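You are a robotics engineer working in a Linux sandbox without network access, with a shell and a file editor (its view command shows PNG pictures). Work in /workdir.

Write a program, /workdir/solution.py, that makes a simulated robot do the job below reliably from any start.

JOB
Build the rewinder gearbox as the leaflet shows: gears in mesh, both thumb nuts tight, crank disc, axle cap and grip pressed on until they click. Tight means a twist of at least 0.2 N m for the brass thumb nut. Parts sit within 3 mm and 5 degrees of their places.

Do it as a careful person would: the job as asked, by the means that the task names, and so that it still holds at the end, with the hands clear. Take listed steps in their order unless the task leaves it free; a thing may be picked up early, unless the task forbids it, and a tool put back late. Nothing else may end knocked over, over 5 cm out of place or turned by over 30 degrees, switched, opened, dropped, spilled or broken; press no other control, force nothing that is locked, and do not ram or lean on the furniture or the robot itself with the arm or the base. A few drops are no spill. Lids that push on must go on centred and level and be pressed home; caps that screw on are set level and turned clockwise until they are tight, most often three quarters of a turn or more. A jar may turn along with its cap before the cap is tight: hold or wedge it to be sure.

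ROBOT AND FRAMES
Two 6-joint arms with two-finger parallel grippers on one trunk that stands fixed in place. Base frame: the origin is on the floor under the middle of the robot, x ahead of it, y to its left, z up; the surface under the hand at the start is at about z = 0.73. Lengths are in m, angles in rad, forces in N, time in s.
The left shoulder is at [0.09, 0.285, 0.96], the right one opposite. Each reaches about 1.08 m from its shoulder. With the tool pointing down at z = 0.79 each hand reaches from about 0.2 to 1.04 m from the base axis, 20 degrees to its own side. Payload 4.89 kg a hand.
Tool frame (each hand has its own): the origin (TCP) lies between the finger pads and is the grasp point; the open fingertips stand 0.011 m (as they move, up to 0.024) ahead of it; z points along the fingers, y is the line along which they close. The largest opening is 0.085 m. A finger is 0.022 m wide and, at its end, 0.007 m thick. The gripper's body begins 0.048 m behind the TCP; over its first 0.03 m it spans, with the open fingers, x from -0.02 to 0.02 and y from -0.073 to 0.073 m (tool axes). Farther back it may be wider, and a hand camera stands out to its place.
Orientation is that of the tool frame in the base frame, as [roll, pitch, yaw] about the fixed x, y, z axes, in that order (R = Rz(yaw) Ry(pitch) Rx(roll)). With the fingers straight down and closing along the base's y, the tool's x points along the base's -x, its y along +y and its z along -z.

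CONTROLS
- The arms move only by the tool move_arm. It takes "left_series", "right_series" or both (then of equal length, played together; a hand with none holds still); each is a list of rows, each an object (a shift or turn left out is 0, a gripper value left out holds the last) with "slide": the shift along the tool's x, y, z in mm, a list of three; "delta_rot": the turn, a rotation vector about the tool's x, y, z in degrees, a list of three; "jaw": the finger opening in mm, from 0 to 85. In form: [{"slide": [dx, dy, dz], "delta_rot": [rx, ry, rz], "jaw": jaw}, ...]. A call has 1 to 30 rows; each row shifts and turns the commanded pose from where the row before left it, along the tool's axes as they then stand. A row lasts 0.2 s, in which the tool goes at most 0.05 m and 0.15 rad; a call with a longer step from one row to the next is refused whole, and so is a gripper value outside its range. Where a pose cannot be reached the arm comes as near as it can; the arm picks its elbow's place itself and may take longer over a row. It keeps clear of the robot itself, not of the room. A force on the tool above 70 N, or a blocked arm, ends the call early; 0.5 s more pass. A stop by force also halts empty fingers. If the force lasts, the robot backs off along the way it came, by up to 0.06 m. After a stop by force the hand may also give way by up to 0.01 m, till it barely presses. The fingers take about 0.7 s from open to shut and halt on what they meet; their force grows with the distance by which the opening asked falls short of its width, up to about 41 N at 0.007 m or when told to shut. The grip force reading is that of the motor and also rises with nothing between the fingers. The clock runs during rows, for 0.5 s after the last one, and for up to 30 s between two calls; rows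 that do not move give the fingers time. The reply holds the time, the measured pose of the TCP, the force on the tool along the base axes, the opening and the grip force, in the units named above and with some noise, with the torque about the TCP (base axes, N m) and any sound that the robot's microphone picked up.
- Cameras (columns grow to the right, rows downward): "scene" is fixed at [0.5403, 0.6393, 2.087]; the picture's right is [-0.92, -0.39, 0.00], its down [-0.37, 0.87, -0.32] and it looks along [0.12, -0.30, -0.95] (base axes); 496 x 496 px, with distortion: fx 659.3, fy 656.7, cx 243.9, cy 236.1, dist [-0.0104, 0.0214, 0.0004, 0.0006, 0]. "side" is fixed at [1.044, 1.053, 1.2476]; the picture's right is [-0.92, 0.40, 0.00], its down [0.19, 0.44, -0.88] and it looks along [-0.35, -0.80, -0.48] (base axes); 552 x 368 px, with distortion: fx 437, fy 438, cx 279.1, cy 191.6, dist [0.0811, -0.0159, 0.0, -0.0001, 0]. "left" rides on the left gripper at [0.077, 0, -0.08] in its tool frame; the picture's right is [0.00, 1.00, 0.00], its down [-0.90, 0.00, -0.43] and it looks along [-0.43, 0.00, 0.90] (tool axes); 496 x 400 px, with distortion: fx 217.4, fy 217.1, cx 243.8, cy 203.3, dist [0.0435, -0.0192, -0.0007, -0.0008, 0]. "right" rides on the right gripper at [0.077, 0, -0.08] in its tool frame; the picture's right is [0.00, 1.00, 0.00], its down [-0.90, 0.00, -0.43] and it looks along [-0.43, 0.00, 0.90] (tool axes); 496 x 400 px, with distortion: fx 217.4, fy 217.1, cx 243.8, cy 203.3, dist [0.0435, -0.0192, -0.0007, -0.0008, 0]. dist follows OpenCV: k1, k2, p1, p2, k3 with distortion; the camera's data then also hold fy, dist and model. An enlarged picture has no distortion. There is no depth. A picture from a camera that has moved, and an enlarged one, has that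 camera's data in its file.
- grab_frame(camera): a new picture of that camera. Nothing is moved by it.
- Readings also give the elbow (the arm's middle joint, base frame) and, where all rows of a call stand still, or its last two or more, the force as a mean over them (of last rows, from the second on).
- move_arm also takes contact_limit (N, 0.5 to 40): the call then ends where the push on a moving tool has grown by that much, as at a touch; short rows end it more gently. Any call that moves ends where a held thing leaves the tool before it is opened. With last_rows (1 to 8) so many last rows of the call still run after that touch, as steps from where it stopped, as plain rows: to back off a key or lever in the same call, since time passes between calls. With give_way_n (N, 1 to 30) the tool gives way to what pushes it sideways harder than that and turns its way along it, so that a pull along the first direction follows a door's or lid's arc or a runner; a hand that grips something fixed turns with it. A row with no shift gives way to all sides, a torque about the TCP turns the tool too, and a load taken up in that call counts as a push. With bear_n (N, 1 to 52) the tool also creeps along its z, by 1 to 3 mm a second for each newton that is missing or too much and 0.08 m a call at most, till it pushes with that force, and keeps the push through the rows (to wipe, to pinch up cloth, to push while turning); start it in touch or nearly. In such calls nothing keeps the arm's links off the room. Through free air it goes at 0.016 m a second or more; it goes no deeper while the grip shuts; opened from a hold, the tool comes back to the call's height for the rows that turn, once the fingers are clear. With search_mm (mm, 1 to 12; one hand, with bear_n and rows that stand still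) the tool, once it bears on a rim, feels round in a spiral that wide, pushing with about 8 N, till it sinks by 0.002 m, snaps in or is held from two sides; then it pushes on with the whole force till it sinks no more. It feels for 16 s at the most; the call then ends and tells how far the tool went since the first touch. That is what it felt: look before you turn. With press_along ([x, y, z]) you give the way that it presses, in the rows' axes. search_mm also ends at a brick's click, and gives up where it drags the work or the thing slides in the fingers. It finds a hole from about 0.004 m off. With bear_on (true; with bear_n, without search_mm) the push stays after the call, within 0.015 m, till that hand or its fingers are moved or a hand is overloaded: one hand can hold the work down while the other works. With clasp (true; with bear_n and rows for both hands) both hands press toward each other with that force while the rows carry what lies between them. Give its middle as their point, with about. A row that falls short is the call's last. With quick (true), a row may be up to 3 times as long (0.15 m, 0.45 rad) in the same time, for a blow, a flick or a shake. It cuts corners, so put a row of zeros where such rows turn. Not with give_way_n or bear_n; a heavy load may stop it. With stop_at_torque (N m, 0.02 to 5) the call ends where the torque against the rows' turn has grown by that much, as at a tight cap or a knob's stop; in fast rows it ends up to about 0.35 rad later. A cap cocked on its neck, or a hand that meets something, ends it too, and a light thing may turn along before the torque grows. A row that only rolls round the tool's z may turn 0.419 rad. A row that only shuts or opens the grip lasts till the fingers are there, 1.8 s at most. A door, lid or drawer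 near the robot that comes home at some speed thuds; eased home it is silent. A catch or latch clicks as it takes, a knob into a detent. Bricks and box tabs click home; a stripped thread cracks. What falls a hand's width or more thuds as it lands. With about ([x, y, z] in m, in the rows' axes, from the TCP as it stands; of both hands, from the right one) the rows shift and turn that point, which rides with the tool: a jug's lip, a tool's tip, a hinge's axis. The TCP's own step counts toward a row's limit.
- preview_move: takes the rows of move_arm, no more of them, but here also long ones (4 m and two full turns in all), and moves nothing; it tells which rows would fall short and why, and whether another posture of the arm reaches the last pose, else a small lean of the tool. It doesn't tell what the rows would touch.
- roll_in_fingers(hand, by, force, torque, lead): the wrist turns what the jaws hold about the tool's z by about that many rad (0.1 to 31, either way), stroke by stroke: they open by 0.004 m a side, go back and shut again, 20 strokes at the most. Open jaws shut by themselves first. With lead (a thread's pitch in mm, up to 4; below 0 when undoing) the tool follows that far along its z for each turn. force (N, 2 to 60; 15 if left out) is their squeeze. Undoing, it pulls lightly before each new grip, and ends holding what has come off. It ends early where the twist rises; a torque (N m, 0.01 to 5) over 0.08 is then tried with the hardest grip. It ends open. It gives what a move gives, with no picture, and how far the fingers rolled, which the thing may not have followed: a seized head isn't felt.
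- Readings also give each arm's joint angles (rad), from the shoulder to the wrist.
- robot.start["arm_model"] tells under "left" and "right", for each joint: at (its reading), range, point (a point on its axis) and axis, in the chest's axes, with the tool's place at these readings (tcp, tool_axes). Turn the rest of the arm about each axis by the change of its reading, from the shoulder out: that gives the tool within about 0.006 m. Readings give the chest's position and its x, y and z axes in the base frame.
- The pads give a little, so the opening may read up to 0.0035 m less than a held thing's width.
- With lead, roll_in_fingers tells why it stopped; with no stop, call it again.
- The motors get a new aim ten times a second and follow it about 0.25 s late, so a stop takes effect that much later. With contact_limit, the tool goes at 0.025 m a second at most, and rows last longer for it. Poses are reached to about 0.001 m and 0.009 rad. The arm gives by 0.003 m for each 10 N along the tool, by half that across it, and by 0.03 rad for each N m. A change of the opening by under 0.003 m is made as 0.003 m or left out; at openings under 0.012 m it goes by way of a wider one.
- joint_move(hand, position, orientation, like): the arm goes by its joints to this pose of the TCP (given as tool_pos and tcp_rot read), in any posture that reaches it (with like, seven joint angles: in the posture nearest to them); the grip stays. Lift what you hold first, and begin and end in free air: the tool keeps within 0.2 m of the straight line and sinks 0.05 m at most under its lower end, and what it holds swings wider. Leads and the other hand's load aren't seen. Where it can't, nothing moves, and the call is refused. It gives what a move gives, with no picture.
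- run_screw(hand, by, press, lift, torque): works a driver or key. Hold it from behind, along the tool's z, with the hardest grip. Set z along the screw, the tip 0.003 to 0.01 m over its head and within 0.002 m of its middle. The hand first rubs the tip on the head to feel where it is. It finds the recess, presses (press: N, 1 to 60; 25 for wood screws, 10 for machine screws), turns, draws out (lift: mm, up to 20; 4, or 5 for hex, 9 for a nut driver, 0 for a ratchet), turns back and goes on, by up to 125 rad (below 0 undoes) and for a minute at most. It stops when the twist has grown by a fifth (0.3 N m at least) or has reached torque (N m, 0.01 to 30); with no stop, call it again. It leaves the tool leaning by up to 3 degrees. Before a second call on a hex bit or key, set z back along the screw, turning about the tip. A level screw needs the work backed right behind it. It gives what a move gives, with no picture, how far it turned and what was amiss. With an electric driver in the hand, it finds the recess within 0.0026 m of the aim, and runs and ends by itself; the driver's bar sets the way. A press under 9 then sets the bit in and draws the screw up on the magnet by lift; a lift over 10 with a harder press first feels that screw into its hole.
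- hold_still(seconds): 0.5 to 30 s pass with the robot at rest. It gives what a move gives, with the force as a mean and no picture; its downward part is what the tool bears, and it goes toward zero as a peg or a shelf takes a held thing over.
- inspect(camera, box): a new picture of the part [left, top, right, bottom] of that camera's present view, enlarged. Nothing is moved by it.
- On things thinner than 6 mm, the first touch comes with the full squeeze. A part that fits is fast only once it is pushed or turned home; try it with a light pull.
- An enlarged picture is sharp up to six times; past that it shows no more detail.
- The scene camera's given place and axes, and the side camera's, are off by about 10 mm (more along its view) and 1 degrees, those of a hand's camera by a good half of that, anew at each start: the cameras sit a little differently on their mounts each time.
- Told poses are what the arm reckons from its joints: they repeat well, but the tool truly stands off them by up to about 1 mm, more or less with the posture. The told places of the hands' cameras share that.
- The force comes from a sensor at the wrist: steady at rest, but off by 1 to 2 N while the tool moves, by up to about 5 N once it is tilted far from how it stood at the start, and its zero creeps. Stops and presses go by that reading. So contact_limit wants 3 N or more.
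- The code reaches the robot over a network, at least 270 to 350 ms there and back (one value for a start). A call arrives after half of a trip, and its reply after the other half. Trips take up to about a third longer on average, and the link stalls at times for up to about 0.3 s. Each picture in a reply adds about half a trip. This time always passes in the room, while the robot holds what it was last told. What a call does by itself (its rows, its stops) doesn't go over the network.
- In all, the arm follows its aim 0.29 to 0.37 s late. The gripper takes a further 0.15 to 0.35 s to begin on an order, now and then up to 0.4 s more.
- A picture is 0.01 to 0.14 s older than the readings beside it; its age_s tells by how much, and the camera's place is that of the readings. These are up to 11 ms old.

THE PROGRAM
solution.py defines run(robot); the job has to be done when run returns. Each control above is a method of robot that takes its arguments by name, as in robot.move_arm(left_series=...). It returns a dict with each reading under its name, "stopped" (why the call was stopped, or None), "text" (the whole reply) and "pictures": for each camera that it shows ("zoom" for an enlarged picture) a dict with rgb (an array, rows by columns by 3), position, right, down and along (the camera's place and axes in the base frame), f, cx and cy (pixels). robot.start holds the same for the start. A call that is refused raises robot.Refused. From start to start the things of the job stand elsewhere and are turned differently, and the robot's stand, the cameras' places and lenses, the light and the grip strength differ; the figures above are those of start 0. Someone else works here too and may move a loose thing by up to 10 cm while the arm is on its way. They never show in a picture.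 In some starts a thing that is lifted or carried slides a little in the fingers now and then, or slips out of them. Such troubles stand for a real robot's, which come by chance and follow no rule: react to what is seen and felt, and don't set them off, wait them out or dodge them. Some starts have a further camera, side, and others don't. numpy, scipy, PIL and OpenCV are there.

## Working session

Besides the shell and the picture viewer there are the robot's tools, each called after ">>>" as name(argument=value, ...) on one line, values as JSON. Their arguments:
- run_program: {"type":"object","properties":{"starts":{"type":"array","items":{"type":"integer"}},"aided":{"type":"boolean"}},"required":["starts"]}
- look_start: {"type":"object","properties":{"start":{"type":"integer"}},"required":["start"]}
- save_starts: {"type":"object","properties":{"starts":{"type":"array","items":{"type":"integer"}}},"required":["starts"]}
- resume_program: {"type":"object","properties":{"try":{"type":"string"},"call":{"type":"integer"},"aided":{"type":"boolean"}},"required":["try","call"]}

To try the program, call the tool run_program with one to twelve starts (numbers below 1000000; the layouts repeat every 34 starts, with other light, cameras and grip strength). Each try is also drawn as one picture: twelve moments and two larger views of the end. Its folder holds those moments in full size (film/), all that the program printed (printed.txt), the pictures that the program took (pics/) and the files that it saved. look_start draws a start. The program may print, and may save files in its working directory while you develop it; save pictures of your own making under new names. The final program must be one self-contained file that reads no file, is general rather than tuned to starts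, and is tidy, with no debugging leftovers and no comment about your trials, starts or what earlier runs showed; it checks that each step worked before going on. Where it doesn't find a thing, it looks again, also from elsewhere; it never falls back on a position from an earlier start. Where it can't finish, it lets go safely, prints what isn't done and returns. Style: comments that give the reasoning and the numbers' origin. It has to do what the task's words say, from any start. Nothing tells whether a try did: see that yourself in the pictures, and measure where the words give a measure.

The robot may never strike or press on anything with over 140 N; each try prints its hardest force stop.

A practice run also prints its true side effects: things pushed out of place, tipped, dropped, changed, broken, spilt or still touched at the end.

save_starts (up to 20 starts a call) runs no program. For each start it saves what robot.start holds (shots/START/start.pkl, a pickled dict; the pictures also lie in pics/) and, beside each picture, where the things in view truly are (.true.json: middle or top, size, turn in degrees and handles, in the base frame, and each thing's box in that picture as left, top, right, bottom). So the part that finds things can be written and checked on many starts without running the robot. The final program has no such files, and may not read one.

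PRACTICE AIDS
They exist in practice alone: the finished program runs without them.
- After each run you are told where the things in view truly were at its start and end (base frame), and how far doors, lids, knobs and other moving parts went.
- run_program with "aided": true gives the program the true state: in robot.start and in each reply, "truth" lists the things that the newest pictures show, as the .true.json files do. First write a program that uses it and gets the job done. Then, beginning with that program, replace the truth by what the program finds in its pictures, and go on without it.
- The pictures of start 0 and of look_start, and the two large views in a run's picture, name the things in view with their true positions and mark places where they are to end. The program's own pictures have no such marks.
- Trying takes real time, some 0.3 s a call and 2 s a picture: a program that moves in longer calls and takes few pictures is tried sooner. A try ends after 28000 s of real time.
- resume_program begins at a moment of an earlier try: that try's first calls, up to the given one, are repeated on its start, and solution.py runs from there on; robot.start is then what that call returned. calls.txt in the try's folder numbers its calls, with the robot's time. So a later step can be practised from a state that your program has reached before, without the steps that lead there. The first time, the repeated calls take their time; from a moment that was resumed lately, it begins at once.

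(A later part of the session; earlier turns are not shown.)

View /workdir/w/rec152.png

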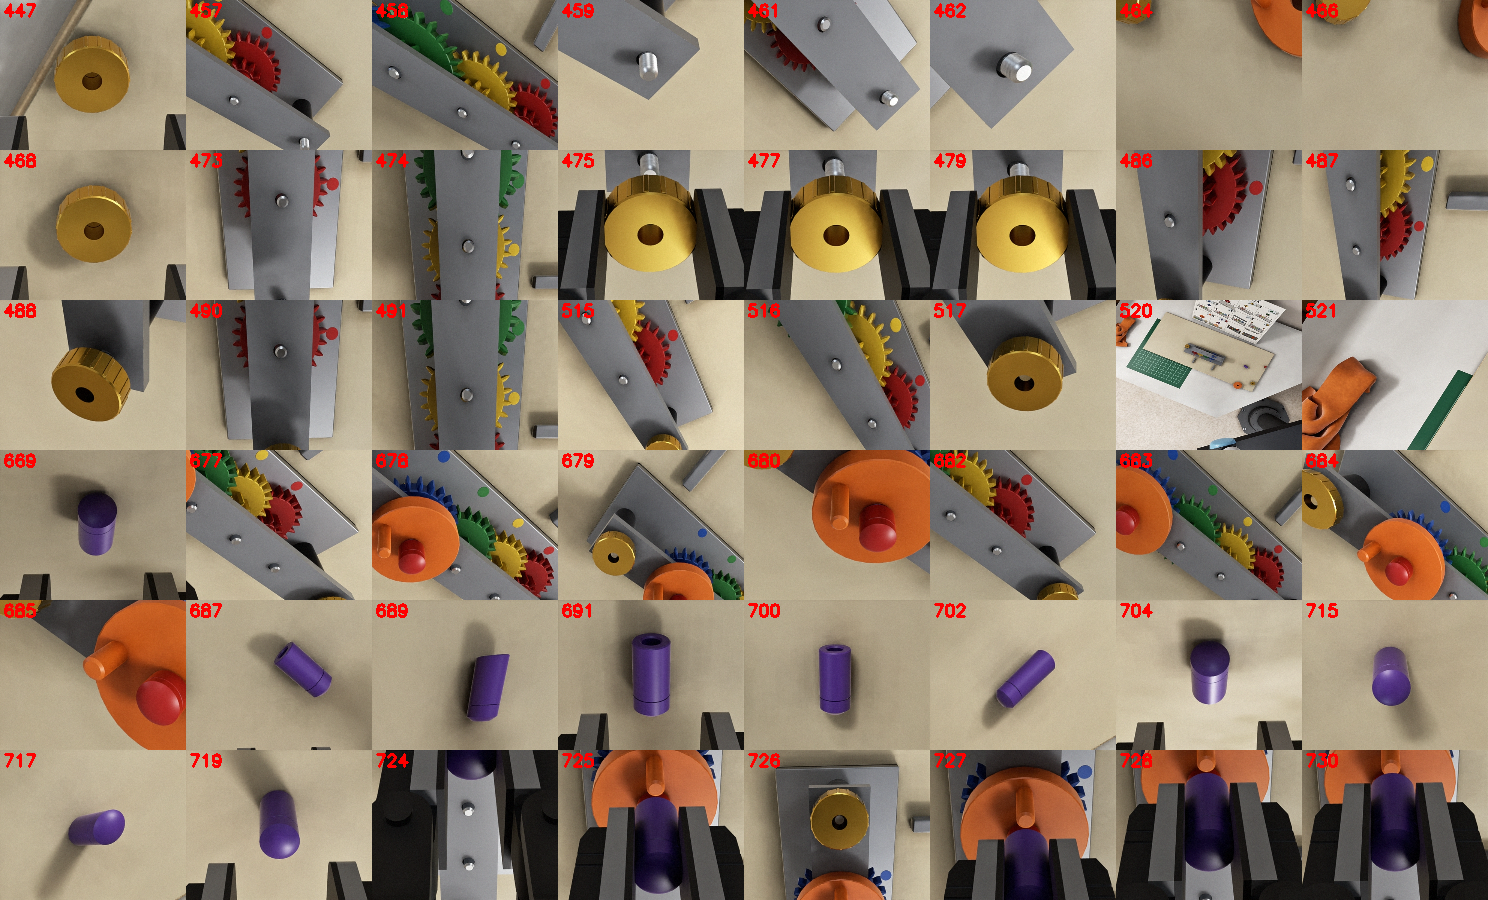

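>>> run_program(starts=[158,159,160,161,162,163,164,165,166,167])

```text
start 158: the program ran to its end; ended at 1688 s after 671 calls; force stops 0; side effects: none; picture: runs/047_start158/film.png
truly, at the start (base frame, m): gearbox base middle [0.837, 0.224, 0.777], turned -135.0 degrees; train gear middle [1.103, 0.502, 0.748], turned -168.0 degrees; short gear spacer middle [0.821, 0.469, 0.734], turned -163.0 degrees; train gear middle [1.016, 0.286, 0.755], turned -162.0 degrees; medium gear spacer middle [0.776, 0.387, 0.751], turned -47.0 degrees; train gear middle [0.923, 0.549, 0.751], turned 99.0 degrees; tall gear spacer middle [0.837, 0.306, 0.755], turned -11.0 degrees; train gear middle [0.759, 0.45, 0.743], turned 127.0 degrees; gearbox pillar middle [0.83, 0.122, 0.761], turned -42.0 degrees; gearbox pillar middle [0.693, -0.068, 0.761], turned 114.0 degrees; gearbox bridge middle [0.745, 0.295, 0.754], turned -135.0 degrees; brass thumb nut middle [0.652, 0.35, 0.737], turned -43.0 degrees; brass thumb nut middle [0.615, -0.061, 0.742], turned -49.0 degrees; crank disc middle [0.566, 0.134, 0.756], turned 69.0 degrees; axle cap middle [0.526, 0.017, 0.737], turned 32.0 degrees; crank grip middle [0.642, 0.05, 0.748], turned -30.0 degrees
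truly, at the end (base frame, m): gearbox base middle [0.832, 0.223, 0.777], turned -134.0 degrees; train gear middle [0.868, 0.26, 0.769], turned -73.0 degrees; short gear spacer middle [0.844, 0.235, 0.755], turned -77.0 degrees; train gear middle [0.844, 0.236, 0.773], turned -42.0 degrees; medium gear spacer middle [0.82, 0.211, 0.76], turned 35.0 degrees; train gear middle [0.82, 0.21, 0.777], turned 132.0 degrees; tall gear spacer middle [0.796, 0.186, 0.765], turned 80.0 degrees; train gear middle [0.796, 0.186, 0.792], turned 160.0 degrees; gearbox pillar middle [0.905, 0.298, 0.769], turned 3.0 degrees; gearbox pillar middle [0.76, 0.148, 0.769], turned 71.0 degrees; gearbox bridge middle [0.832, 0.223, 0.791], turned -134.0 degrees; brass thumb nut middle [0.904, 0.298, 0.8], turned -9.0 degrees; brass thumb nut middle [0.76, 0.148, 0.8], turned -82.0 degrees; crank disc middle [0.796, 0.186, 0.809], turned -132.0 degrees; axle cap middle [0.796, 0.186, 0.812], turned 33.0 degrees; crank grip middle [0.785, 0.173, 0.818], turned 119.0 degrees
The gearbox is built.

start 159: the program ran to its end; ended at 1874 s after 759 calls; force stops 0; side effects: none; picture: runs/047_start159/film.png
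truly, at the start (base frame, m): gearbox base middle [0.871, 0.205, 0.777], turned 64.0 degrees; train gear middle [1.093, 0.482, 0.756], turned -106.0 degrees; short gear spacer middle [0.832, 0.4, 0.746], turned 48.0 degrees; train gear middle [1.022, 0.317, 0.755], turned -135.0 degrees; medium gear spacer middle [0.873, 0.491, 0.751], turned -56.0 degrees; train gear middle [0.909, 0.543, 0.75], turned 52.0 degrees; tall gear spacer middle [0.914, 0.456, 0.755], turned -133.0 degrees; train gear middle [0.989, 0.452, 0.755], turned -20.0 degrees; gearbox pillar middle [0.779, -0.007, 0.761], turned -155.0 degrees; gearbox pillar middle [0.681, -0.086, 0.761], turned -44.0 degrees; gearbox bridge middle [0.745, 0.295, 0.754], turned -135.0 degrees; brass thumb nut middle [0.735, 0.071, 0.748], turned -115.0 degrees; brass thumb nut middle [0.575, -0.046, 0.737], turned 136.0 degrees; crank disc middle [0.633, 0.148, 0.756], turned -6.0 degrees; axle cap middle [0.653, -0.043, 0.749], turned -132.0 degrees; crank grip middle [0.625, -0.024, 0.748], turned 4.0 degrees
truly, at the end (base frame, m): gearbox base middle [0.873, 0.204, 0.777], turned 66.0 degrees; train gear middle [0.851, 0.157, 0.769], turned 54.0 degrees; short gear spacer middle [0.865, 0.188, 0.755], turned 55.0 degrees; train gear middle [0.866, 0.188, 0.773], turned 25.0 degrees; medium gear spacer middle [0.88, 0.219, 0.76], turned -4.0 degrees; train gear middle [0.88, 0.219, 0.777], turned 157.0 degrees; tall gear spacer middle [0.894, 0.251, 0.764], turned -83.0 degrees; train gear middle [0.894, 0.251, 0.792], turned 41.0 degrees; gearbox pillar middle [0.916, 0.299, 0.769], turned -15.0 degrees; gearbox pillar middle [0.83, 0.109, 0.769], turned 52.0 degrees; gearbox bridge middle [0.873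, 0.204, 0.791], turned 66.0 degrees; brass thumb nut middle [0.916, 0.298, 0.8], turned 35.0 degrees; brass thumb nut middle [0.83, 0.109, 0.8], turned 169.0 degrees; crank disc middle [0.894, 0.251, 0.809], turned 64.0 degrees; axle cap middle [0.894, 0.251, 0.812], turned -36.0 degrees; crank grip middle [0.902, 0.267, 0.818], turned -31.0 degrees
The gearbox is built.

start 160: the program ran to its end; ended at 1438 s after 592 calls; force stops 0; side effects: none; picture: runs/047_start160/film.png
truly, at the start (base frame, m): gearbox base middle [0.73, 0.401, 0.777], turned -135.0 degrees; train gear middle [1.025, 0.644, 0.748], turned -155.0 degrees; short gear spacer middle [0.726, 0.682, 0.734], turned -57.0 degrees; train gear middle [0.781, 0.334, 0.755], turned 141.0 degrees; medium gear spacer middle [0.778, 0.668, 0.751], turned 176.0 degrees; train gear middle [0.907, 0.681, 0.75], turned -52.0 degrees; tall gear spacer middle [0.609, 0.568, 0.743], turned -136.0 degrees; train gear middle [0.849, 0.561, 0.756], turned -135.0 degrees; gearbox pillar middle [0.873, 0.446, 0.761], turned 153.0 degrees; gearbox pillar middle [0.522, 0.081, 0.738], turned -52.0 degrees; gearbox bridge middle [0.639, 0.472, 0.754], turned -135.0 degrees; brass thumb nut middle [0.634, 0.279, 0.748], turned -167.0 degrees; brass thumb nut middle [0.394, 0.272, 0.748], turned 130.0 degrees; crank disc middle [0.447, 0.346, 0.756], turned 21.0 degrees; axle cap middle [0.508, 0.223, 0.749], turned -63.0 degrees; crank grip middle [0.462, 0.146, 0.736], turned 83.0 degrees
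truly, at the end (base frame, m): gearbox base middle [0.731, 0.401, 0.777], turned -135.0 degrees; train gear middle [0.767, 0.438, 0.769], turned -50.0 degrees; short gear spacer middle [0.743, 0.414, 0.755], turned -41.0 degrees; train gear middle [0.743, 0.414, 0.773], turned -168.0 degrees; medium gear spacer middle [0.718, 0.389, 0.76], turned -168.0 degrees; train gear middle [0.718, 0.389, 0.777], turned -33.0 degrees; tall gear spacer middle [0.694, 0.365, 0.764], turned -124.0 degrees; train gear middle [0.694, 0.365, 0.792], turned -102.0 degrees; gearbox pillar middle [0.804, 0.474, 0.769], turned -176.0 degrees; gearbox pillar middle [0.656, 0.328, 0.769], turned 106.0 degrees; gearbox bridge middle [0.73, 0.402, 0.791], turned -135.0 degrees; brass thumb nut middle [0.657, 0.328, 0.8], turned 178.0 degrees; brass thumb nut middle [0.804, 0.475, 0.8], turned 159.0 degrees; crank disc middle [0.694, 0.365, 0.809], turned -114.0 degrees; axle cap middle [0.694, 0.365, 0.812], turned -3.0 degrees; crank grip middle [0.687, 0.349, 0.818], turned 143.0 degrees
The gearbox is built.

start 161: the program ran to its end; ended at 1623 s after 680 calls; force stops 0; side effects: none; picture: runs/047_start161/film.png
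truly, at the start (base frame, m): gearbox base middle [0.801, 0.26, 0.777], turned -135.0 degrees; train gear middle [1.066, 0.46, 0.76], turned 139.0 degrees; short gear spacer middle [0.86, 0.445, 0.746], turned 19.0 degrees; train gear middle [1.015, 0.341, 0.755], turned -51.0 degrees; medium gear spacer middle [0.89, 0.382, 0.751], turned 164.0 degrees; train gear middle [0.981, 0.443, 0.75], turned -59.0 degrees; tall gear spacer middle [0.836, 0.393, 0.755], turned 153.0 degrees; train gear middle [0.867, 0.532, 0.755], turned 35.0 degrees; gearbox pillar middle [0.92, 0.202, 0.761], turned -41.0 degrees; gearbox pillar middle [0.707, -0.011, 0.761], turned -100.0 degrees; gearbox bridge middle [0.709, 0.33, 0.754], turned -135.0 degrees; brass thumb nut middle [0.651, 0.342, 0.748], turned 30.0 degrees; brass thumb nut middle [0.549, 0.162, 0.748], turned 136.0 degrees; crank disc middle [0.541, 0.037, 0.756], turned 61.0 degrees; axle cap middle [0.491, 0.119, 0.749], turned 106.0 degrees; crank grip middle [0.572, -0.023, 0.736], turned -153.0 degrees
truly, at the end (base frame, m): gearbox base middle [0.793, 0.262, 0.777], turned -132.0 degrees; train gear middle [0.828, 0.301, 0.769], turned -90.0 degrees; short gear spacer middle [0.805, 0.275, 0.755], turned 57.0 degrees; train gear middle [0.805, 0.275, 0.773], turned 62.0 degrees; medium gear spacer middle [0.782, 0.25, 0.76], turned -179.0 degrees; train gear middle [0.781, 0.25, 0.777], turned -22.0 degrees; tall gear spacer middle [0.758, 0.224, 0.765], turned -159.0 degrees; train gear middle [0.758, 0.224, 0.792], turned 79.0 degrees; gearbox pillar middle [0.722, 0.185, 0.769], turned 36.0 degrees; gearbox pillar middle [0.863, 0.339, 0.769], turned -23.0 degrees; gearbox bridge middle [0.793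, 0.262, 0.791], turned -132.0 degrees; brass thumb nut middle [0.723, 0.185, 0.8], turned 93.0 degrees; brass thumb nut middle [0.863, 0.339, 0.8], turned -177.0 degrees; crank disc middle [0.758, 0.224, 0.809], turned -126.0 degrees; axle cap middle [0.758, 0.224, 0.812], turned 169.0 degrees; crank grip middle [0.747, 0.21, 0.818], turned 74.0 degrees
The gearbox is built.

start 162: the program ran to its end; ended at 1535 s after 624 calls; force stops 0; side effects: none; picture: runs/047_start162/film.png
truly, at the start (base frame, m): gearbox base middle [0.73, 0.337, 0.777], turned -136.0 degrees; train gear middle [1.012, 0.508, 0.76], turned -9.0 degrees; short gear spacer middle [0.806, 0.53, 0.746], turned -79.0 degrees; train gear middle [0.898, 0.399, 0.755], turned -118.0 degrees; medium gear spacer middle [0.688, 0.546, 0.737], turned -136.0 degrees; train gear middle [0.921, 0.609, 0.75], turned 102.0 degrees; tall gear spacer middle [0.671, 0.578, 0.743], turned 23.0 degrees; train gear middle [0.767, 0.651, 0.743], turned 111.0 degrees; gearbox pillar middle [0.727, 0.185, 0.761], turned 29.0 degrees; gearbox pillar middle [0.595, 0.026, 0.761], turned 38.0 degrees; gearbox bridge middle [0.639, 0.408, 0.754], turned -136.0 degrees; brass thumb nut middle [0.641, 0.211, 0.748], turned -2.0 degrees; brass thumb nut middle [0.416, 0.143, 0.739], turned 137.0 degrees; crank disc middle [0.487, 0.298, 0.756], turned 50.0 degrees; axle cap middle [0.567, 0.167, 0.749], turned 24.0 degrees; crank grip middle [0.409, 0.228, 0.748], turned 71.0 degrees
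truly, at the end (base frame, m): gearbox base middle [0.73, 0.337, 0.777], turned -136.0 degrees; train gear middle [0.767, 0.374, 0.769], turned 113.0 degrees; short gear spacer middle [0.743, 0.349, 0.755], turned -53.0 degrees; train gear middle [0.742, 0.349, 0.773], turned -89.0 degrees; medium gear spacer middle [0.717, 0.325, 0.76], turned -33.0 degrees; train gear middle [0.718, 0.325, 0.777], turned 132.0 degrees; tall gear spacer middle [0.693, 0.301, 0.765], turned 33.0 degrees; train gear middle [0.693, 0.301, 0.792], turned 127.0 degrees; gearbox pillar middle [0.655, 0.264, 0.769], turned 89.0 degrees; gearbox pillar middle [0.804, 0.41, 0.769], turned 112.0 degrees; gearbox bridge middle [0.73, 0.338, 0.791], turned -136.0 degrees; brass thumb nut middle [0.804, 0.41, 0.8], turned -17.0 degrees; brass thumb nut middle [0.656, 0.265, 0.8], turned -143.0 degrees; crank disc middle [0.693, 0.301, 0.809], turned -135.0 degrees; axle cap middle [0.693, 0.301, 0.812], turned 82.0 degrees; crank grip middle [0.681, 0.289, 0.818], turned 130.0 degrees
The gearbox is built.

start 163: the program ran to its end; ended at 1598 s after 651 calls; force stops 0; side effects: none; picture: runs/047_start163/film.png
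truly, at the start (base frame, m): gearbox base middle [0.73, 0.33, 0.777], turned -135.0 degrees; train gear middle [1.01, 0.564, 0.756], turned 30.0 degrees; short gear spacer middle [0.784, 0.476, 0.746], turned -49.0 degrees; train gear middle [0.875, 0.34, 0.755], turned -35.0 degrees; medium gear spacer middle [0.675, 0.558, 0.739], turned 6.0 degrees; train gear middle [0.903, 0.664, 0.748], turned 19.0 degrees; tall gear spacer middle [0.636, 0.528, 0.743], turned -157.0 degrees; train gear middle [0.81, 0.627, 0.756], turned 116.0 degrees; gearbox pillar middle [0.69, 0.163, 0.761], turned -115.0 degrees; gearbox pillar middle [0.609, 0.09, 0.761], turned -61.0 degrees; gearbox bridge middle [0.639, 0.401, 0.754], turned -135.0 degrees; brass thumb nut middle [0.658, 0.348, 0.748], turned 28.0 degrees; brass thumb nut middle [0.492, 0.27, 0.748], turned 80.0 degrees; crank disc middle [0.429, 0.125, 0.753], turned 8.0 degrees; axle cap middle [0.505, 0.013, 0.736], turned 106.0 degrees; crank grip middle [0.538, 0.07, 0.748], turned 55.0 degrees
truly, at the end (base frame, m): gearbox base middle [0.73, 0.331, 0.777], turned -135.0 degrees; train gear middle [0.767, 0.367, 0.769], turned 138.0 degrees; short gear spacer middle [0.743, 0.343, 0.755], turned -16.0 degrees; train gear middle [0.743, 0.343, 0.773], turned 24.0 degrees; medium gear spacer middle [0.718, 0.318, 0.76], turned 33.0 degrees; train gear middle [0.718, 0.319, 0.777], turned 124.0 degrees; tall gear spacer middle [0.694, 0.294, 0.765], turned -147.0 degrees; train gear middle [0.694, 0.294, 0.792], turned 134.0 degrees; gearbox pillar middle [0.656, 0.257, 0.769], turned -56.0 degrees; gearbox pillar middle [0.804, 0.404, 0.769], turned -1.0 degrees; gearbox bridge middle [0.731, 0.331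, 0.791], turned -135.0 degrees; brass thumb nut middle [0.657, 0.257, 0.8], turned 96.0 degrees; brass thumb nut middle [0.804, 0.404, 0.8], turned 108.0 degrees; crank disc middle [0.694, 0.294, 0.809], turned -131.0 degrees; axle cap middle [0.693, 0.294, 0.812], turned -169.0 degrees; crank grip middle [0.682, 0.281, 0.818], turned 150.0 degrees
The gearbox is built.

start 164: the program ran to its end; ended at 1485 s after 613 calls; force stops 0; side effects: none; picture: runs/047_start164/film.png
truly, at the start (base frame, m): gearbox base middle [0.73, 0.33, 0.777], turned -135.0 degrees; train gear middle [0.901, 0.639, 0.76], turned -143.0 degrees; short gear spacer middle [0.686, 0.548, 0.734], turned -18.0 degrees; train gear middle [0.955, 0.41, 0.755], turned 59.0 degrees; medium gear spacer middle [0.806, 0.629, 0.751], turned -15.0 degrees; train gear middle [1.013, 0.548, 0.75], turned 102.0 degrees; tall gear spacer middle [0.784, 0.657, 0.743], turned 38.0 degrees; train gear middle [0.839, 0.467, 0.755], turned 6.0 degrees; gearbox pillar middle [0.756, 0.25, 0.761], turned -136.0 degrees; gearbox pillar middle [0.572, 0.064, 0.761], turned -84.0 degrees; gearbox bridge middle [0.639, 0.401, 0.754], turned -135.0 degrees; brass thumb nut middle [0.611, 0.304, 0.748], turned 72.0 degrees; brass thumb nut middle [0.473, 0.05, 0.737], turned 79.0 degrees; crank disc middle [0.413, 0.18, 0.756], turned 149.0 degrees; axle cap middle [0.551, 0.172, 0.749], turned -10.0 degrees; crank grip middle [0.511, 0.281, 0.748], turned 39.0 degrees
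truly, at the end (base frame, m): gearbox base middle [0.731, 0.331, 0.777], turned -135.0 degrees; train gear middle [0.768, 0.367, 0.769], turned -130.0 degrees; short gear spacer middle [0.743, 0.343, 0.755], turned 56.0 degrees; train gear middle [0.743, 0.343, 0.773], turned 89.0 degrees; medium gear spacer middle [0.718, 0.319, 0.76], turned 44.0 degrees; train gear middle [0.718, 0.318, 0.777], turned -152.0 degrees; tall gear spacer middle [0.694, 0.294, 0.765], turned 57.0 degrees; train gear middle [0.694, 0.294, 0.792], turned 37.0 degrees; gearbox pillar middle [0.656, 0.258, 0.769], turned -91.0 degrees; gearbox pillar middle [0.804, 0.404, 0.769], turned -24.0 degrees; gearbox bridge middle [0.731, 0.331, 0.791], turned -135.0 degrees; brass thumb nut middle [0.805, 0.404, 0.8], turned 130.0 degrees; brass thumb nut middle [0.657, 0.257, 0.8], turned -160.0 degrees; crank disc middle [0.694, 0.294, 0.809], turned -153.0 degrees; axle cap middle [0.694, 0.294, 0.812], turned 49.0 degrees; crank grip middle [0.678, 0.287, 0.818], turned 137.0 degrees
The gearbox is built.

start 165: the program ran to its end; ended at 1455 s after 636 calls; force stops 0; side effects: none; picture: runs/047_start165/film.png
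truly, at the start (base frame, m): gearbox base middle [0.801, 0.26, 0.777], turned -135.0 degrees; train gear middle [1.044, 0.457, 0.76], turned -81.0 degrees; short gear spacer middle [0.938, 0.458, 0.746], turned 56.0 degrees; train gear middle [0.98, 0.297, 0.755], turned -61.0 degrees; medium gear spacer middle [0.804, 0.47, 0.751], turned 8.0 degrees; train gear middle [0.962, 0.555, 0.75], turned -92.0 degrees; tall gear spacer middle [0.772, 0.339, 0.755], turned 90.0 degrees; train gear middle [0.764, 0.517, 0.743], turned 40.0 degrees; gearbox pillar middle [0.863, 0.231, 0.761], turned 140.0 degrees; gearbox pillar middle [0.68, 0.003, 0.761], turned 73.0 degrees; gearbox bridge middle [0.709, 0.33, 0.754], turned -135.0 degrees; brass thumb nut middle [0.707, 0.263, 0.748], turned -43.0 degrees; brass thumb nut middle [0.606, 0.043, 0.748], turned -154.0 degrees; crank disc middle [0.532, 0.125, 0.756], turned 56.0 degrees; axle cap middle [0.634, -0.002, 0.749], turned 130.0 degrees; crank grip middle [0.563, 0.01, 0.748], turned -149.0 degrees
truly, at the end (base frame, m): gearbox base middle [0.801, 0.26, 0.777], turned -135.0 degrees; train gear middle [0.838, 0.297, 0.769], turned 44.0 degrees; short gear spacer middle [0.813, 0.272, 0.755], turned 81.0 degrees; train gear middle [0.813, 0.273, 0.773], turned -15.0 degrees; medium gear spacer middle [0.789, 0.248, 0.76], turned 33.0 degrees; train gear middle [0.789, 0.248, 0.777], turned -62.0 degrees; tall gear spacer middle [0.764, 0.224, 0.765], turned -170.0 degrees; train gear middle [0.764, 0.224, 0.792], turned 75.0 degrees; gearbox pillar middle [0.727, 0.187, 0.769], turned -74.0 degrees; gearbox pillar middle [0.875, 0.333, 0.769], turned 148.0 degrees; gearbox bridge middle [0.801, 0.26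, 0.791], turned -135.0 degrees; brass thumb nut middle [0.727, 0.187, 0.8], turned 17.0 degrees; brass thumb nut middle [0.875, 0.333, 0.8], turned -113.0 degrees; crank disc middle [0.764, 0.224, 0.809], turned -137.0 degrees; axle cap middle [0.764, 0.224, 0.812], turned -151.0 degrees; crank grip middle [0.752, 0.212, 0.818], turned 142.0 degrees
The gearbox is built.

start 166: the program ran to its end; ended at 2190 s after 886 calls; force stops 0; side effects: none; picture: runs/047_start166/film.png
truly, at the start (base frame, m): gearbox base middle [0.742, 0.385, 0.777], turned -123.0 degrees; train gear middle [1.026, 0.552, 0.76], turned 36.0 degrees; short gear spacer middle [0.861, 0.59, 0.746], turned -132.0 degrees; train gear middle [0.856, 0.334, 0.755], turned -84.0 degrees; medium gear spacer middle [0.757, 0.585, 0.751], turned -143.0 degrees; train gear middle [0.912, 0.658, 0.75], turned -20.0 degrees; tall gear spacer middle [0.808, 0.638, 0.755], turned -102.0 degrees; train gear middle [0.884, 0.526, 0.756], turned -135.0 degrees; gearbox pillar middle [0.829, 0.262, 0.761], turned -86.0 degrees; gearbox pillar middle [0.626, 0.098, 0.761], turned -48.0 degrees; gearbox bridge middle [0.674, 0.436, 0.754], turned -135.0 degrees; brass thumb nut middle [0.639, 0.46, 0.748], turned 26.0 degrees; brass thumb nut middle [0.612, 0.141, 0.748], turned -88.0 degrees; crank disc middle [0.471, 0.247, 0.756], turned 65.0 degrees; axle cap middle [0.49, 0.32, 0.749], turned 24.0 degrees; crank grip middle [0.492, 0.126, 0.736], turned -36.0 degrees
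truly, at the end (base frame, m): gearbox base middle [0.741, 0.384, 0.777], turned -124.0 degrees; train gear middle [0.77, 0.428, 0.769], turned 146.0 degrees; short gear spacer middle [0.751, 0.399, 0.755], turned -89.0 degrees; train gear middle [0.751, 0.399, 0.773], turned -23.0 degrees; medium gear spacer middle [0.732, 0.37, 0.76], turned -93.0 degrees; train gear middle [0.731, 0.37, 0.777], turned 11.0 degrees; tall gear spacer middle [0.712, 0.341, 0.765], turned -53.0 degrees; train gear middle [0.713, 0.341, 0.792], turned -102.0 degrees; gearbox pillar middle [0.683, 0.298, 0.769], turned -15.0 degrees; gearbox pillar middle [0.799, 0.47, 0.769], turned 23.0 degrees; gearbox bridge middle [0.741, 0.385, 0.791], turned -124.0 degrees; brass thumb nut middle [0.683, 0.298, 0.8], turned -23.0 degrees; brass thumb nut middle [0.799, 0.471, 0.8], turned -106.0 degrees; crank disc middle [0.712, 0.341, 0.809], turned -122.0 degrees; axle cap middle [0.712, 0.341, 0.812], turned 80.0 degrees; crank grip middle [0.703, 0.326, 0.818], turned 29.0 degrees
The gearbox is built.

start 167: the program ran to its end; ended at 1491 s after 636 calls; force stops 0; side effects: none; picture: runs/047_start167/film.png
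truly, at the start (base frame, m): gearbox base middle [0.837, 0.295, 0.777], turned -135.0 degrees; train gear middle [1.084, 0.45, 0.76], turned -135.0 degrees; short gear spacer middle [0.82, 0.491, 0.746], turned -179.0 degrees; train gear middle [1.035, 0.36, 0.755], turned 98.0 degrees; medium gear spacer middle [0.72, 0.479, 0.739], turned -16.0 degrees; train gear middle [1.076, 0.59, 0.738], turned -67.0 degrees; tall gear spacer middle [0.916, 0.51, 0.755], turned 66.0 degrees; train gear middle [0.955, 0.455, 0.756], turned -135.0 degrees; gearbox pillar middle [0.979, 0.32, 0.761], turned -10.0 degrees; gearbox pillar middle [0.726, 0.032, 0.761], turned -22.0 degrees; gearbox bridge middle [0.745, 0.366, 0.754], turned -135.0 degrees; brass thumb nut middle [0.753, 0.169, 0.748], turned -97.0 degrees; brass thumb nut middle [0.669, 0.041, 0.748], turned 57.0 degrees; crank disc middle [0.589, 0.122, 0.756], turned -104.0 degrees; axle cap middle [0.541, 0.163, 0.749], turned 167.0 degrees; crank grip middle [0.619, -0.004, 0.736], turned 93.0 degrees
truly, at the end (base frame, m): gearbox base middle [0.835, 0.294, 0.777], turned -135.0 degrees; train gear middle [0.872, 0.331, 0.769], turned -8.0 degrees; short gear spacer middle [0.847, 0.307, 0.755], turned -167.0 degrees; train gear middle [0.847, 0.306, 0.773], turned -111.0 degrees; medium gear spacer middle [0.823, 0.282, 0.76], turned 13.0 degrees; train gear middle [0.823, 0.282, 0.777], turned 64.0 degrees; tall gear spacer middle [0.798, 0.257, 0.764], turned 102.0 degrees; train gear middle [0.799, 0.258, 0.791], turned -99.0 degrees; gearbox pillar middle [0.761, 0.22, 0.769], turned 42.0 degrees; gearbox pillar middle [0.909, 0.368, 0.769], turned 37.0 degrees; gearbox bridge middle [0.835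, 0.295, 0.791], turned -135.0 degrees; brass thumb nut middle [0.761, 0.221, 0.8], turned -128.0 degrees; brass thumb nut middle [0.908, 0.368, 0.8], turned 102.0 degrees; crank disc middle [0.799, 0.258, 0.809], turned -135.0 degrees; axle cap middle [0.798, 0.257, 0.812], turned -132.0 degrees; crank grip middle [0.786, 0.245, 0.818], turned 133.0 degrees
The gearbox is built.
```

```bash
cd /workdir; cmp solution.py runs/047_start166/solution.py && echo "solution.py is the tested file"; python3 - <<'E'
import glob,os,cv2,numpy as np
rows=[]
for d in sorted(glob.glob('runs/047_start*')):
    calls=[l.split() for l in open(d+'/calls.txt')]
    ins=[int(c[0]) for c in calls if c[3]=='inspect']
    rec=[int(c[0]) for c in calls if c[3]=='hold_still']
    z=sorted(glob.glob(d+'/pics/*_zoom.png'),key=lambda f:int(os.path.basename(f).split('_')[0]))
    print(d,len(calls),'recoveries',rec,len(ins)==len(z))
    m=dict(zip(ins,z))
    for c in rec:
        print('   ',' '.join('%s:%s'%(x[0],x[3][:4]) for x in calls[c-12:c+4]))
        pick=[i for i in ins if i<c][-2:]+[i for i in ins if i>c][:18]
        ims=[]
        for i in pick:
            im=cv2.resize(cv2.imread(m[i]),(150,120)); cv2.putText(im,d[-3:]+':'+str(i),(3,14),0,0.45,(0,0,255) if i>c else (255,0,0),2); ims.append(im)
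        ims+=[np.zeros_like(ims[0])]*(20-len(ims))
        rows.append(np.vstack([np.hstack(ims[:10]),np.hstack(ims[10:])]))
for k in range(0,len(rows),5): cv2.imwrite('w/rec047_%d.png'%(k//5),np.vstack(rows[k:k+5]))
print(len(rows))
E
```

```text
solution.py is the tested file
runs/047_start158 671 recoveries [315] True
    304:move 305:insp 306:insp 307:insp 308:insp 309:move 310:insp 311:move 312:move 313:move 314:move 315:hold 316:move 317:move 318:insp 319:insp
runs/047_start159 759 recoveries [388, 544] True
    377:move 378:insp 379:insp 380:insp 381:insp 382:move 383:insp 384:move 385:move 386:move 387:move 388:hold 389:move 390:move 391:insp 392:insp
    533:move 534:insp 535:insp 536:insp 537:insp 538:move 539:insp 540:move 541:move 542:move 543:move 544:hold 545:move 546:move 547:move 548:insp
runs/047_start160 592 recoveries [] True
runs/047_start161 680 recoveries [189] True
    178:move 179:move 180:insp 181:move 182:insp 183:move 184:insp 185:move 186:move 187:move 188:move 189:hold 190:move 191:move 192:insp 193:insp
runs/047_start162 624 recoveries [] True
runs/047_start163 651 recoveries [426] True
    415:move 416:move 417:insp 418:insp 419:insp 420:move 421:insp 422:move 423:move 424:move 425:move 426:hold 427:move 428:move 429:insp 430:insp
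runs/047_start164 613 recoveries [] True
runs/047_start165 636 recoveries [328] True
    317:move 318:move 319:move 320:insp 321:insp 322:move 323:insp 324:move 325:move 326:move 327:move 328:hold 329:move 330:move 331:insp 332:insp
runs/047_start166 886 recoveries [353, 417, 527, 591, 806] True
    342:insp 343:move 344:insp 345:move 346:move 347:move 348:move 349:move 350:move 351:insp 352:insp 353:hold 354:move 355:move 356:insp 357:move
    406:move 407:insp 408:insp 409:insp 410:insp 411:move 412:insp 413:move 414:move 415:move 416:move 417:hold 418:move 419:move 420:insp 421:insp
    516:move 517:insp 518:move 519:insp 520:move 521:move 522:insp 523:move 524:move 525:move 526:move 527:hold 528:move 529:move 530:insp 531:insp
    580:move 581:insp 582:move 583:insp 584:move 585:move 586:insp 587:move 588:move 589:move 590:move 591:hold 592:move 593:move 594:insp 595:insp
    795:move 796:move 797:insp 798:move 799:insp 800:move 801:insp 802:move 803:move 804:move 805:move 806:hold 807:move 808:move 809:insp 810:insp
runs/047_start167 636 recoveries [] True
11
```

View /workdir/w/rec047_0.png

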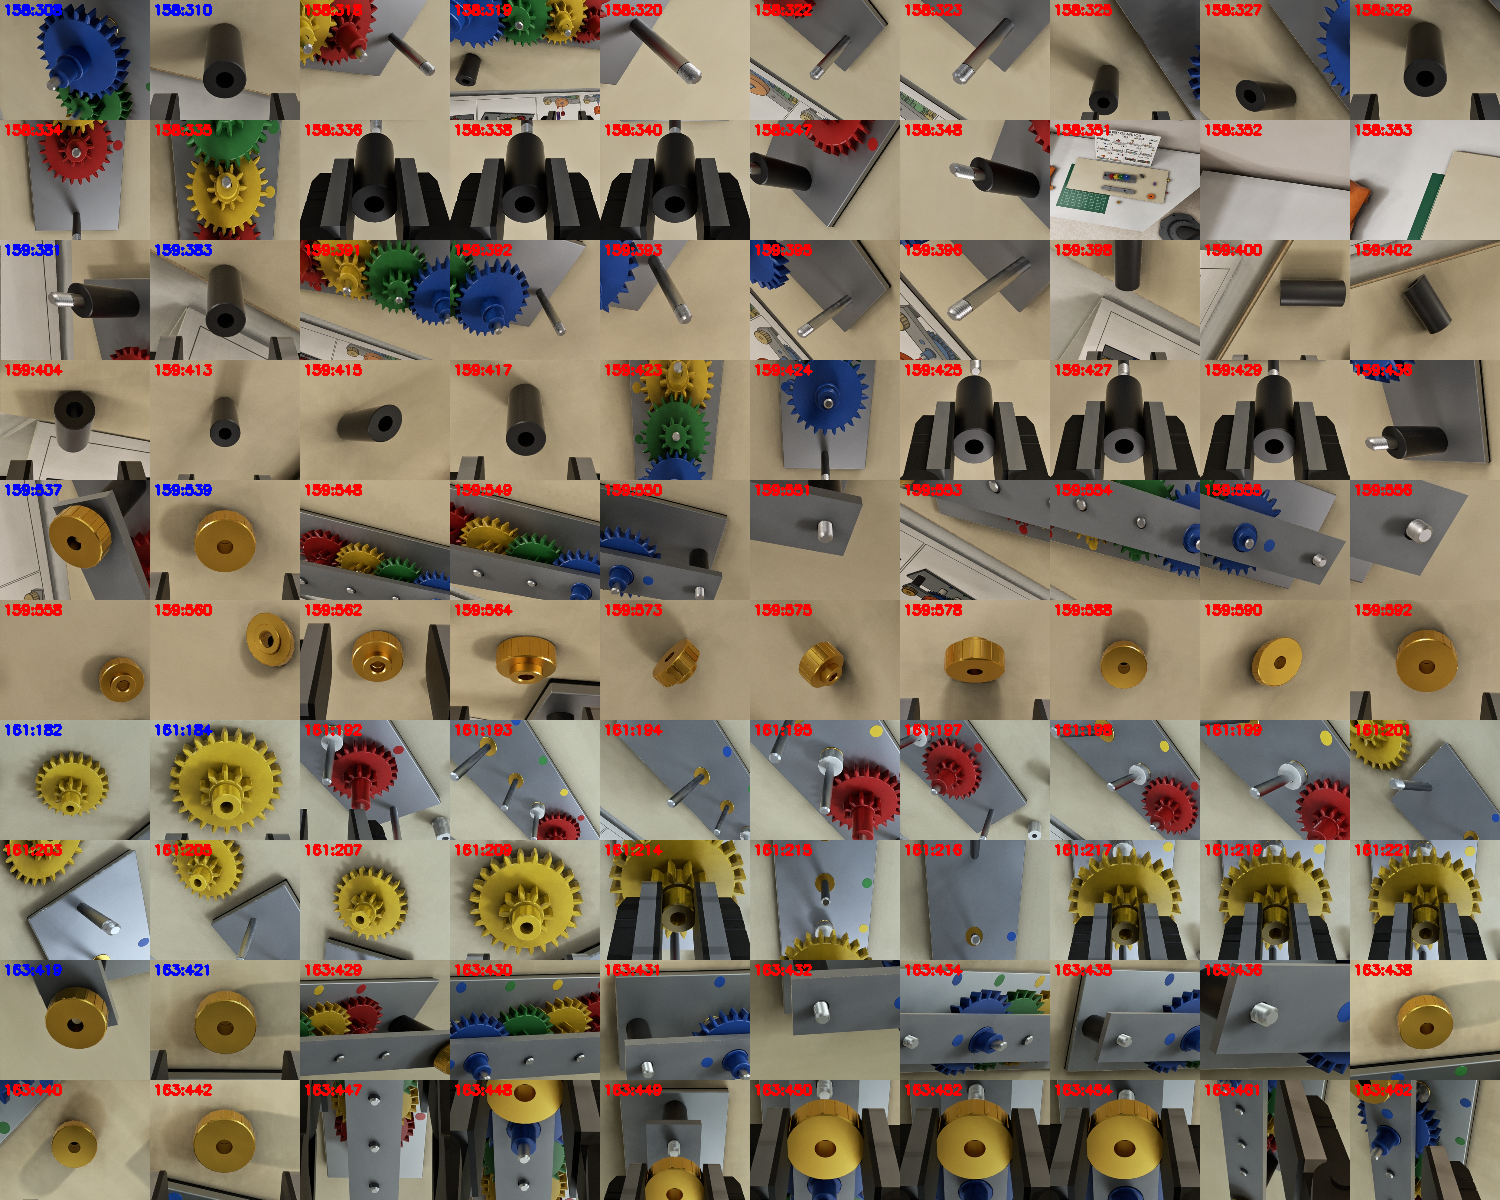

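View /workdir/w/rec047_1.png

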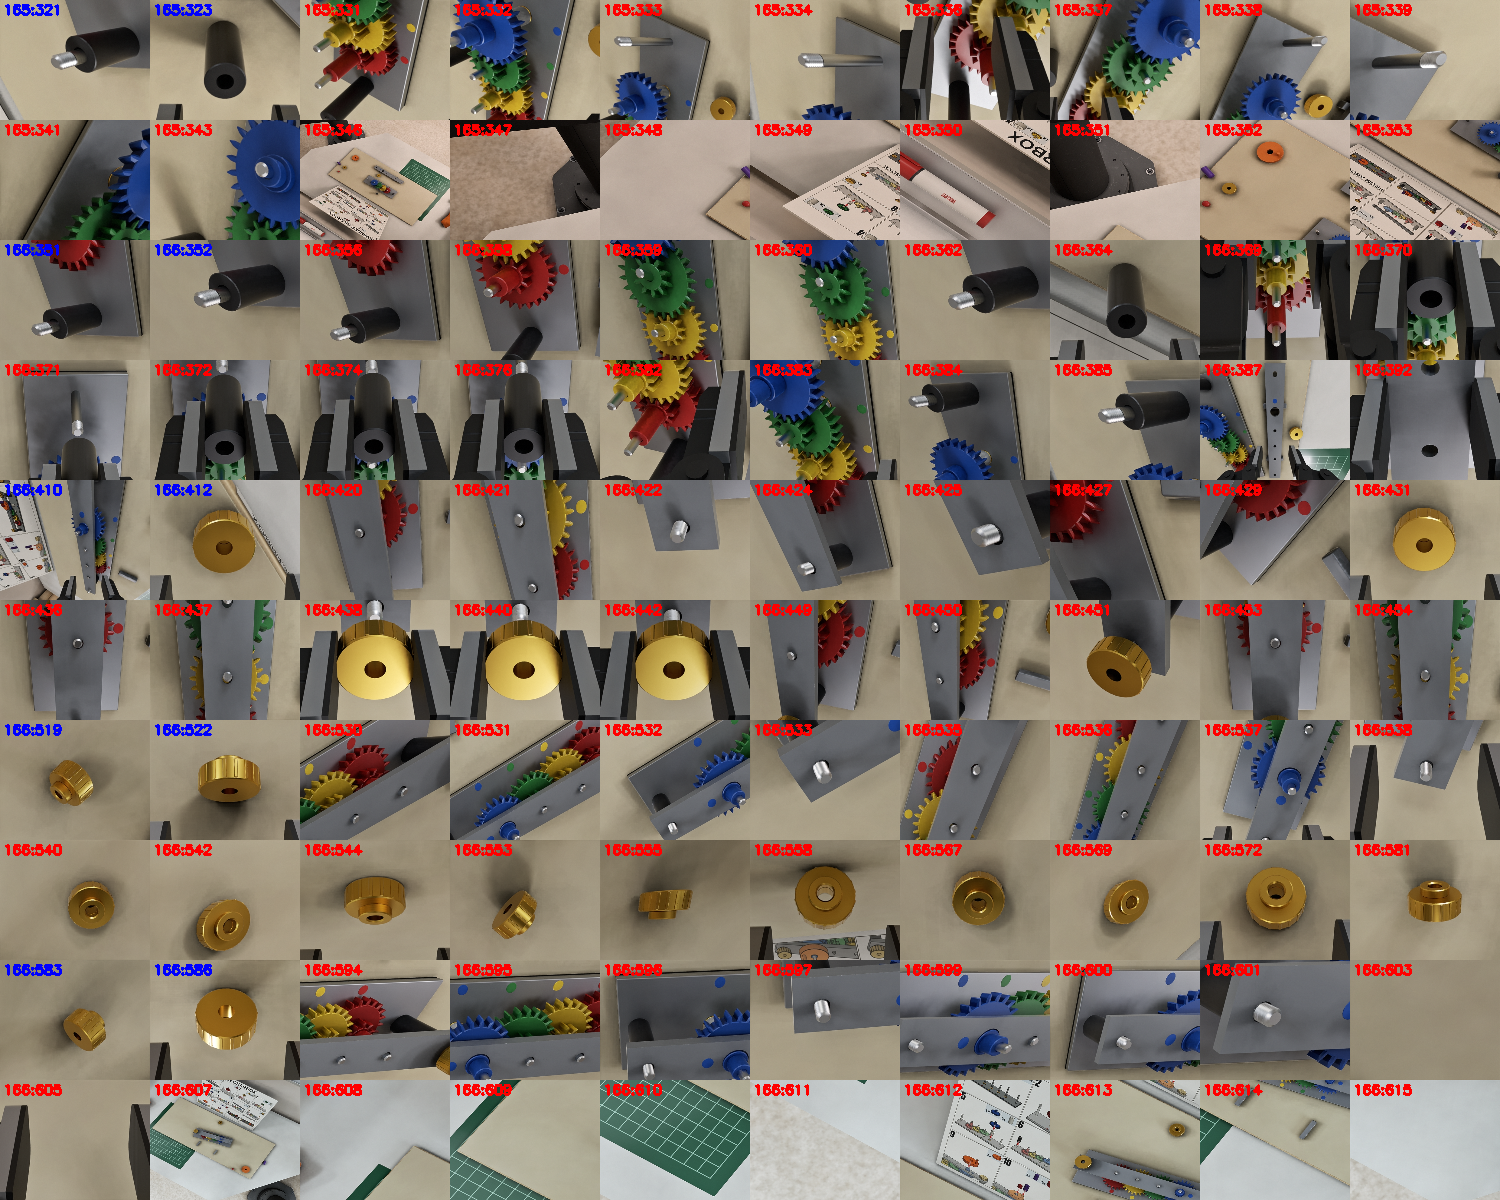

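View /workdir/w/rec047_2.png

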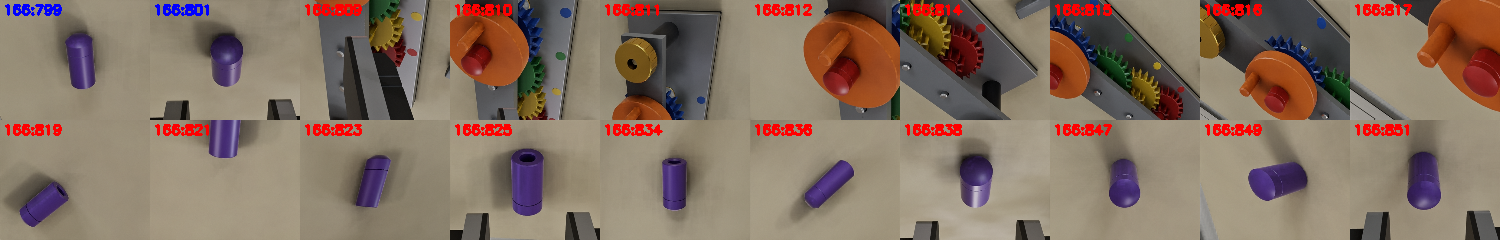

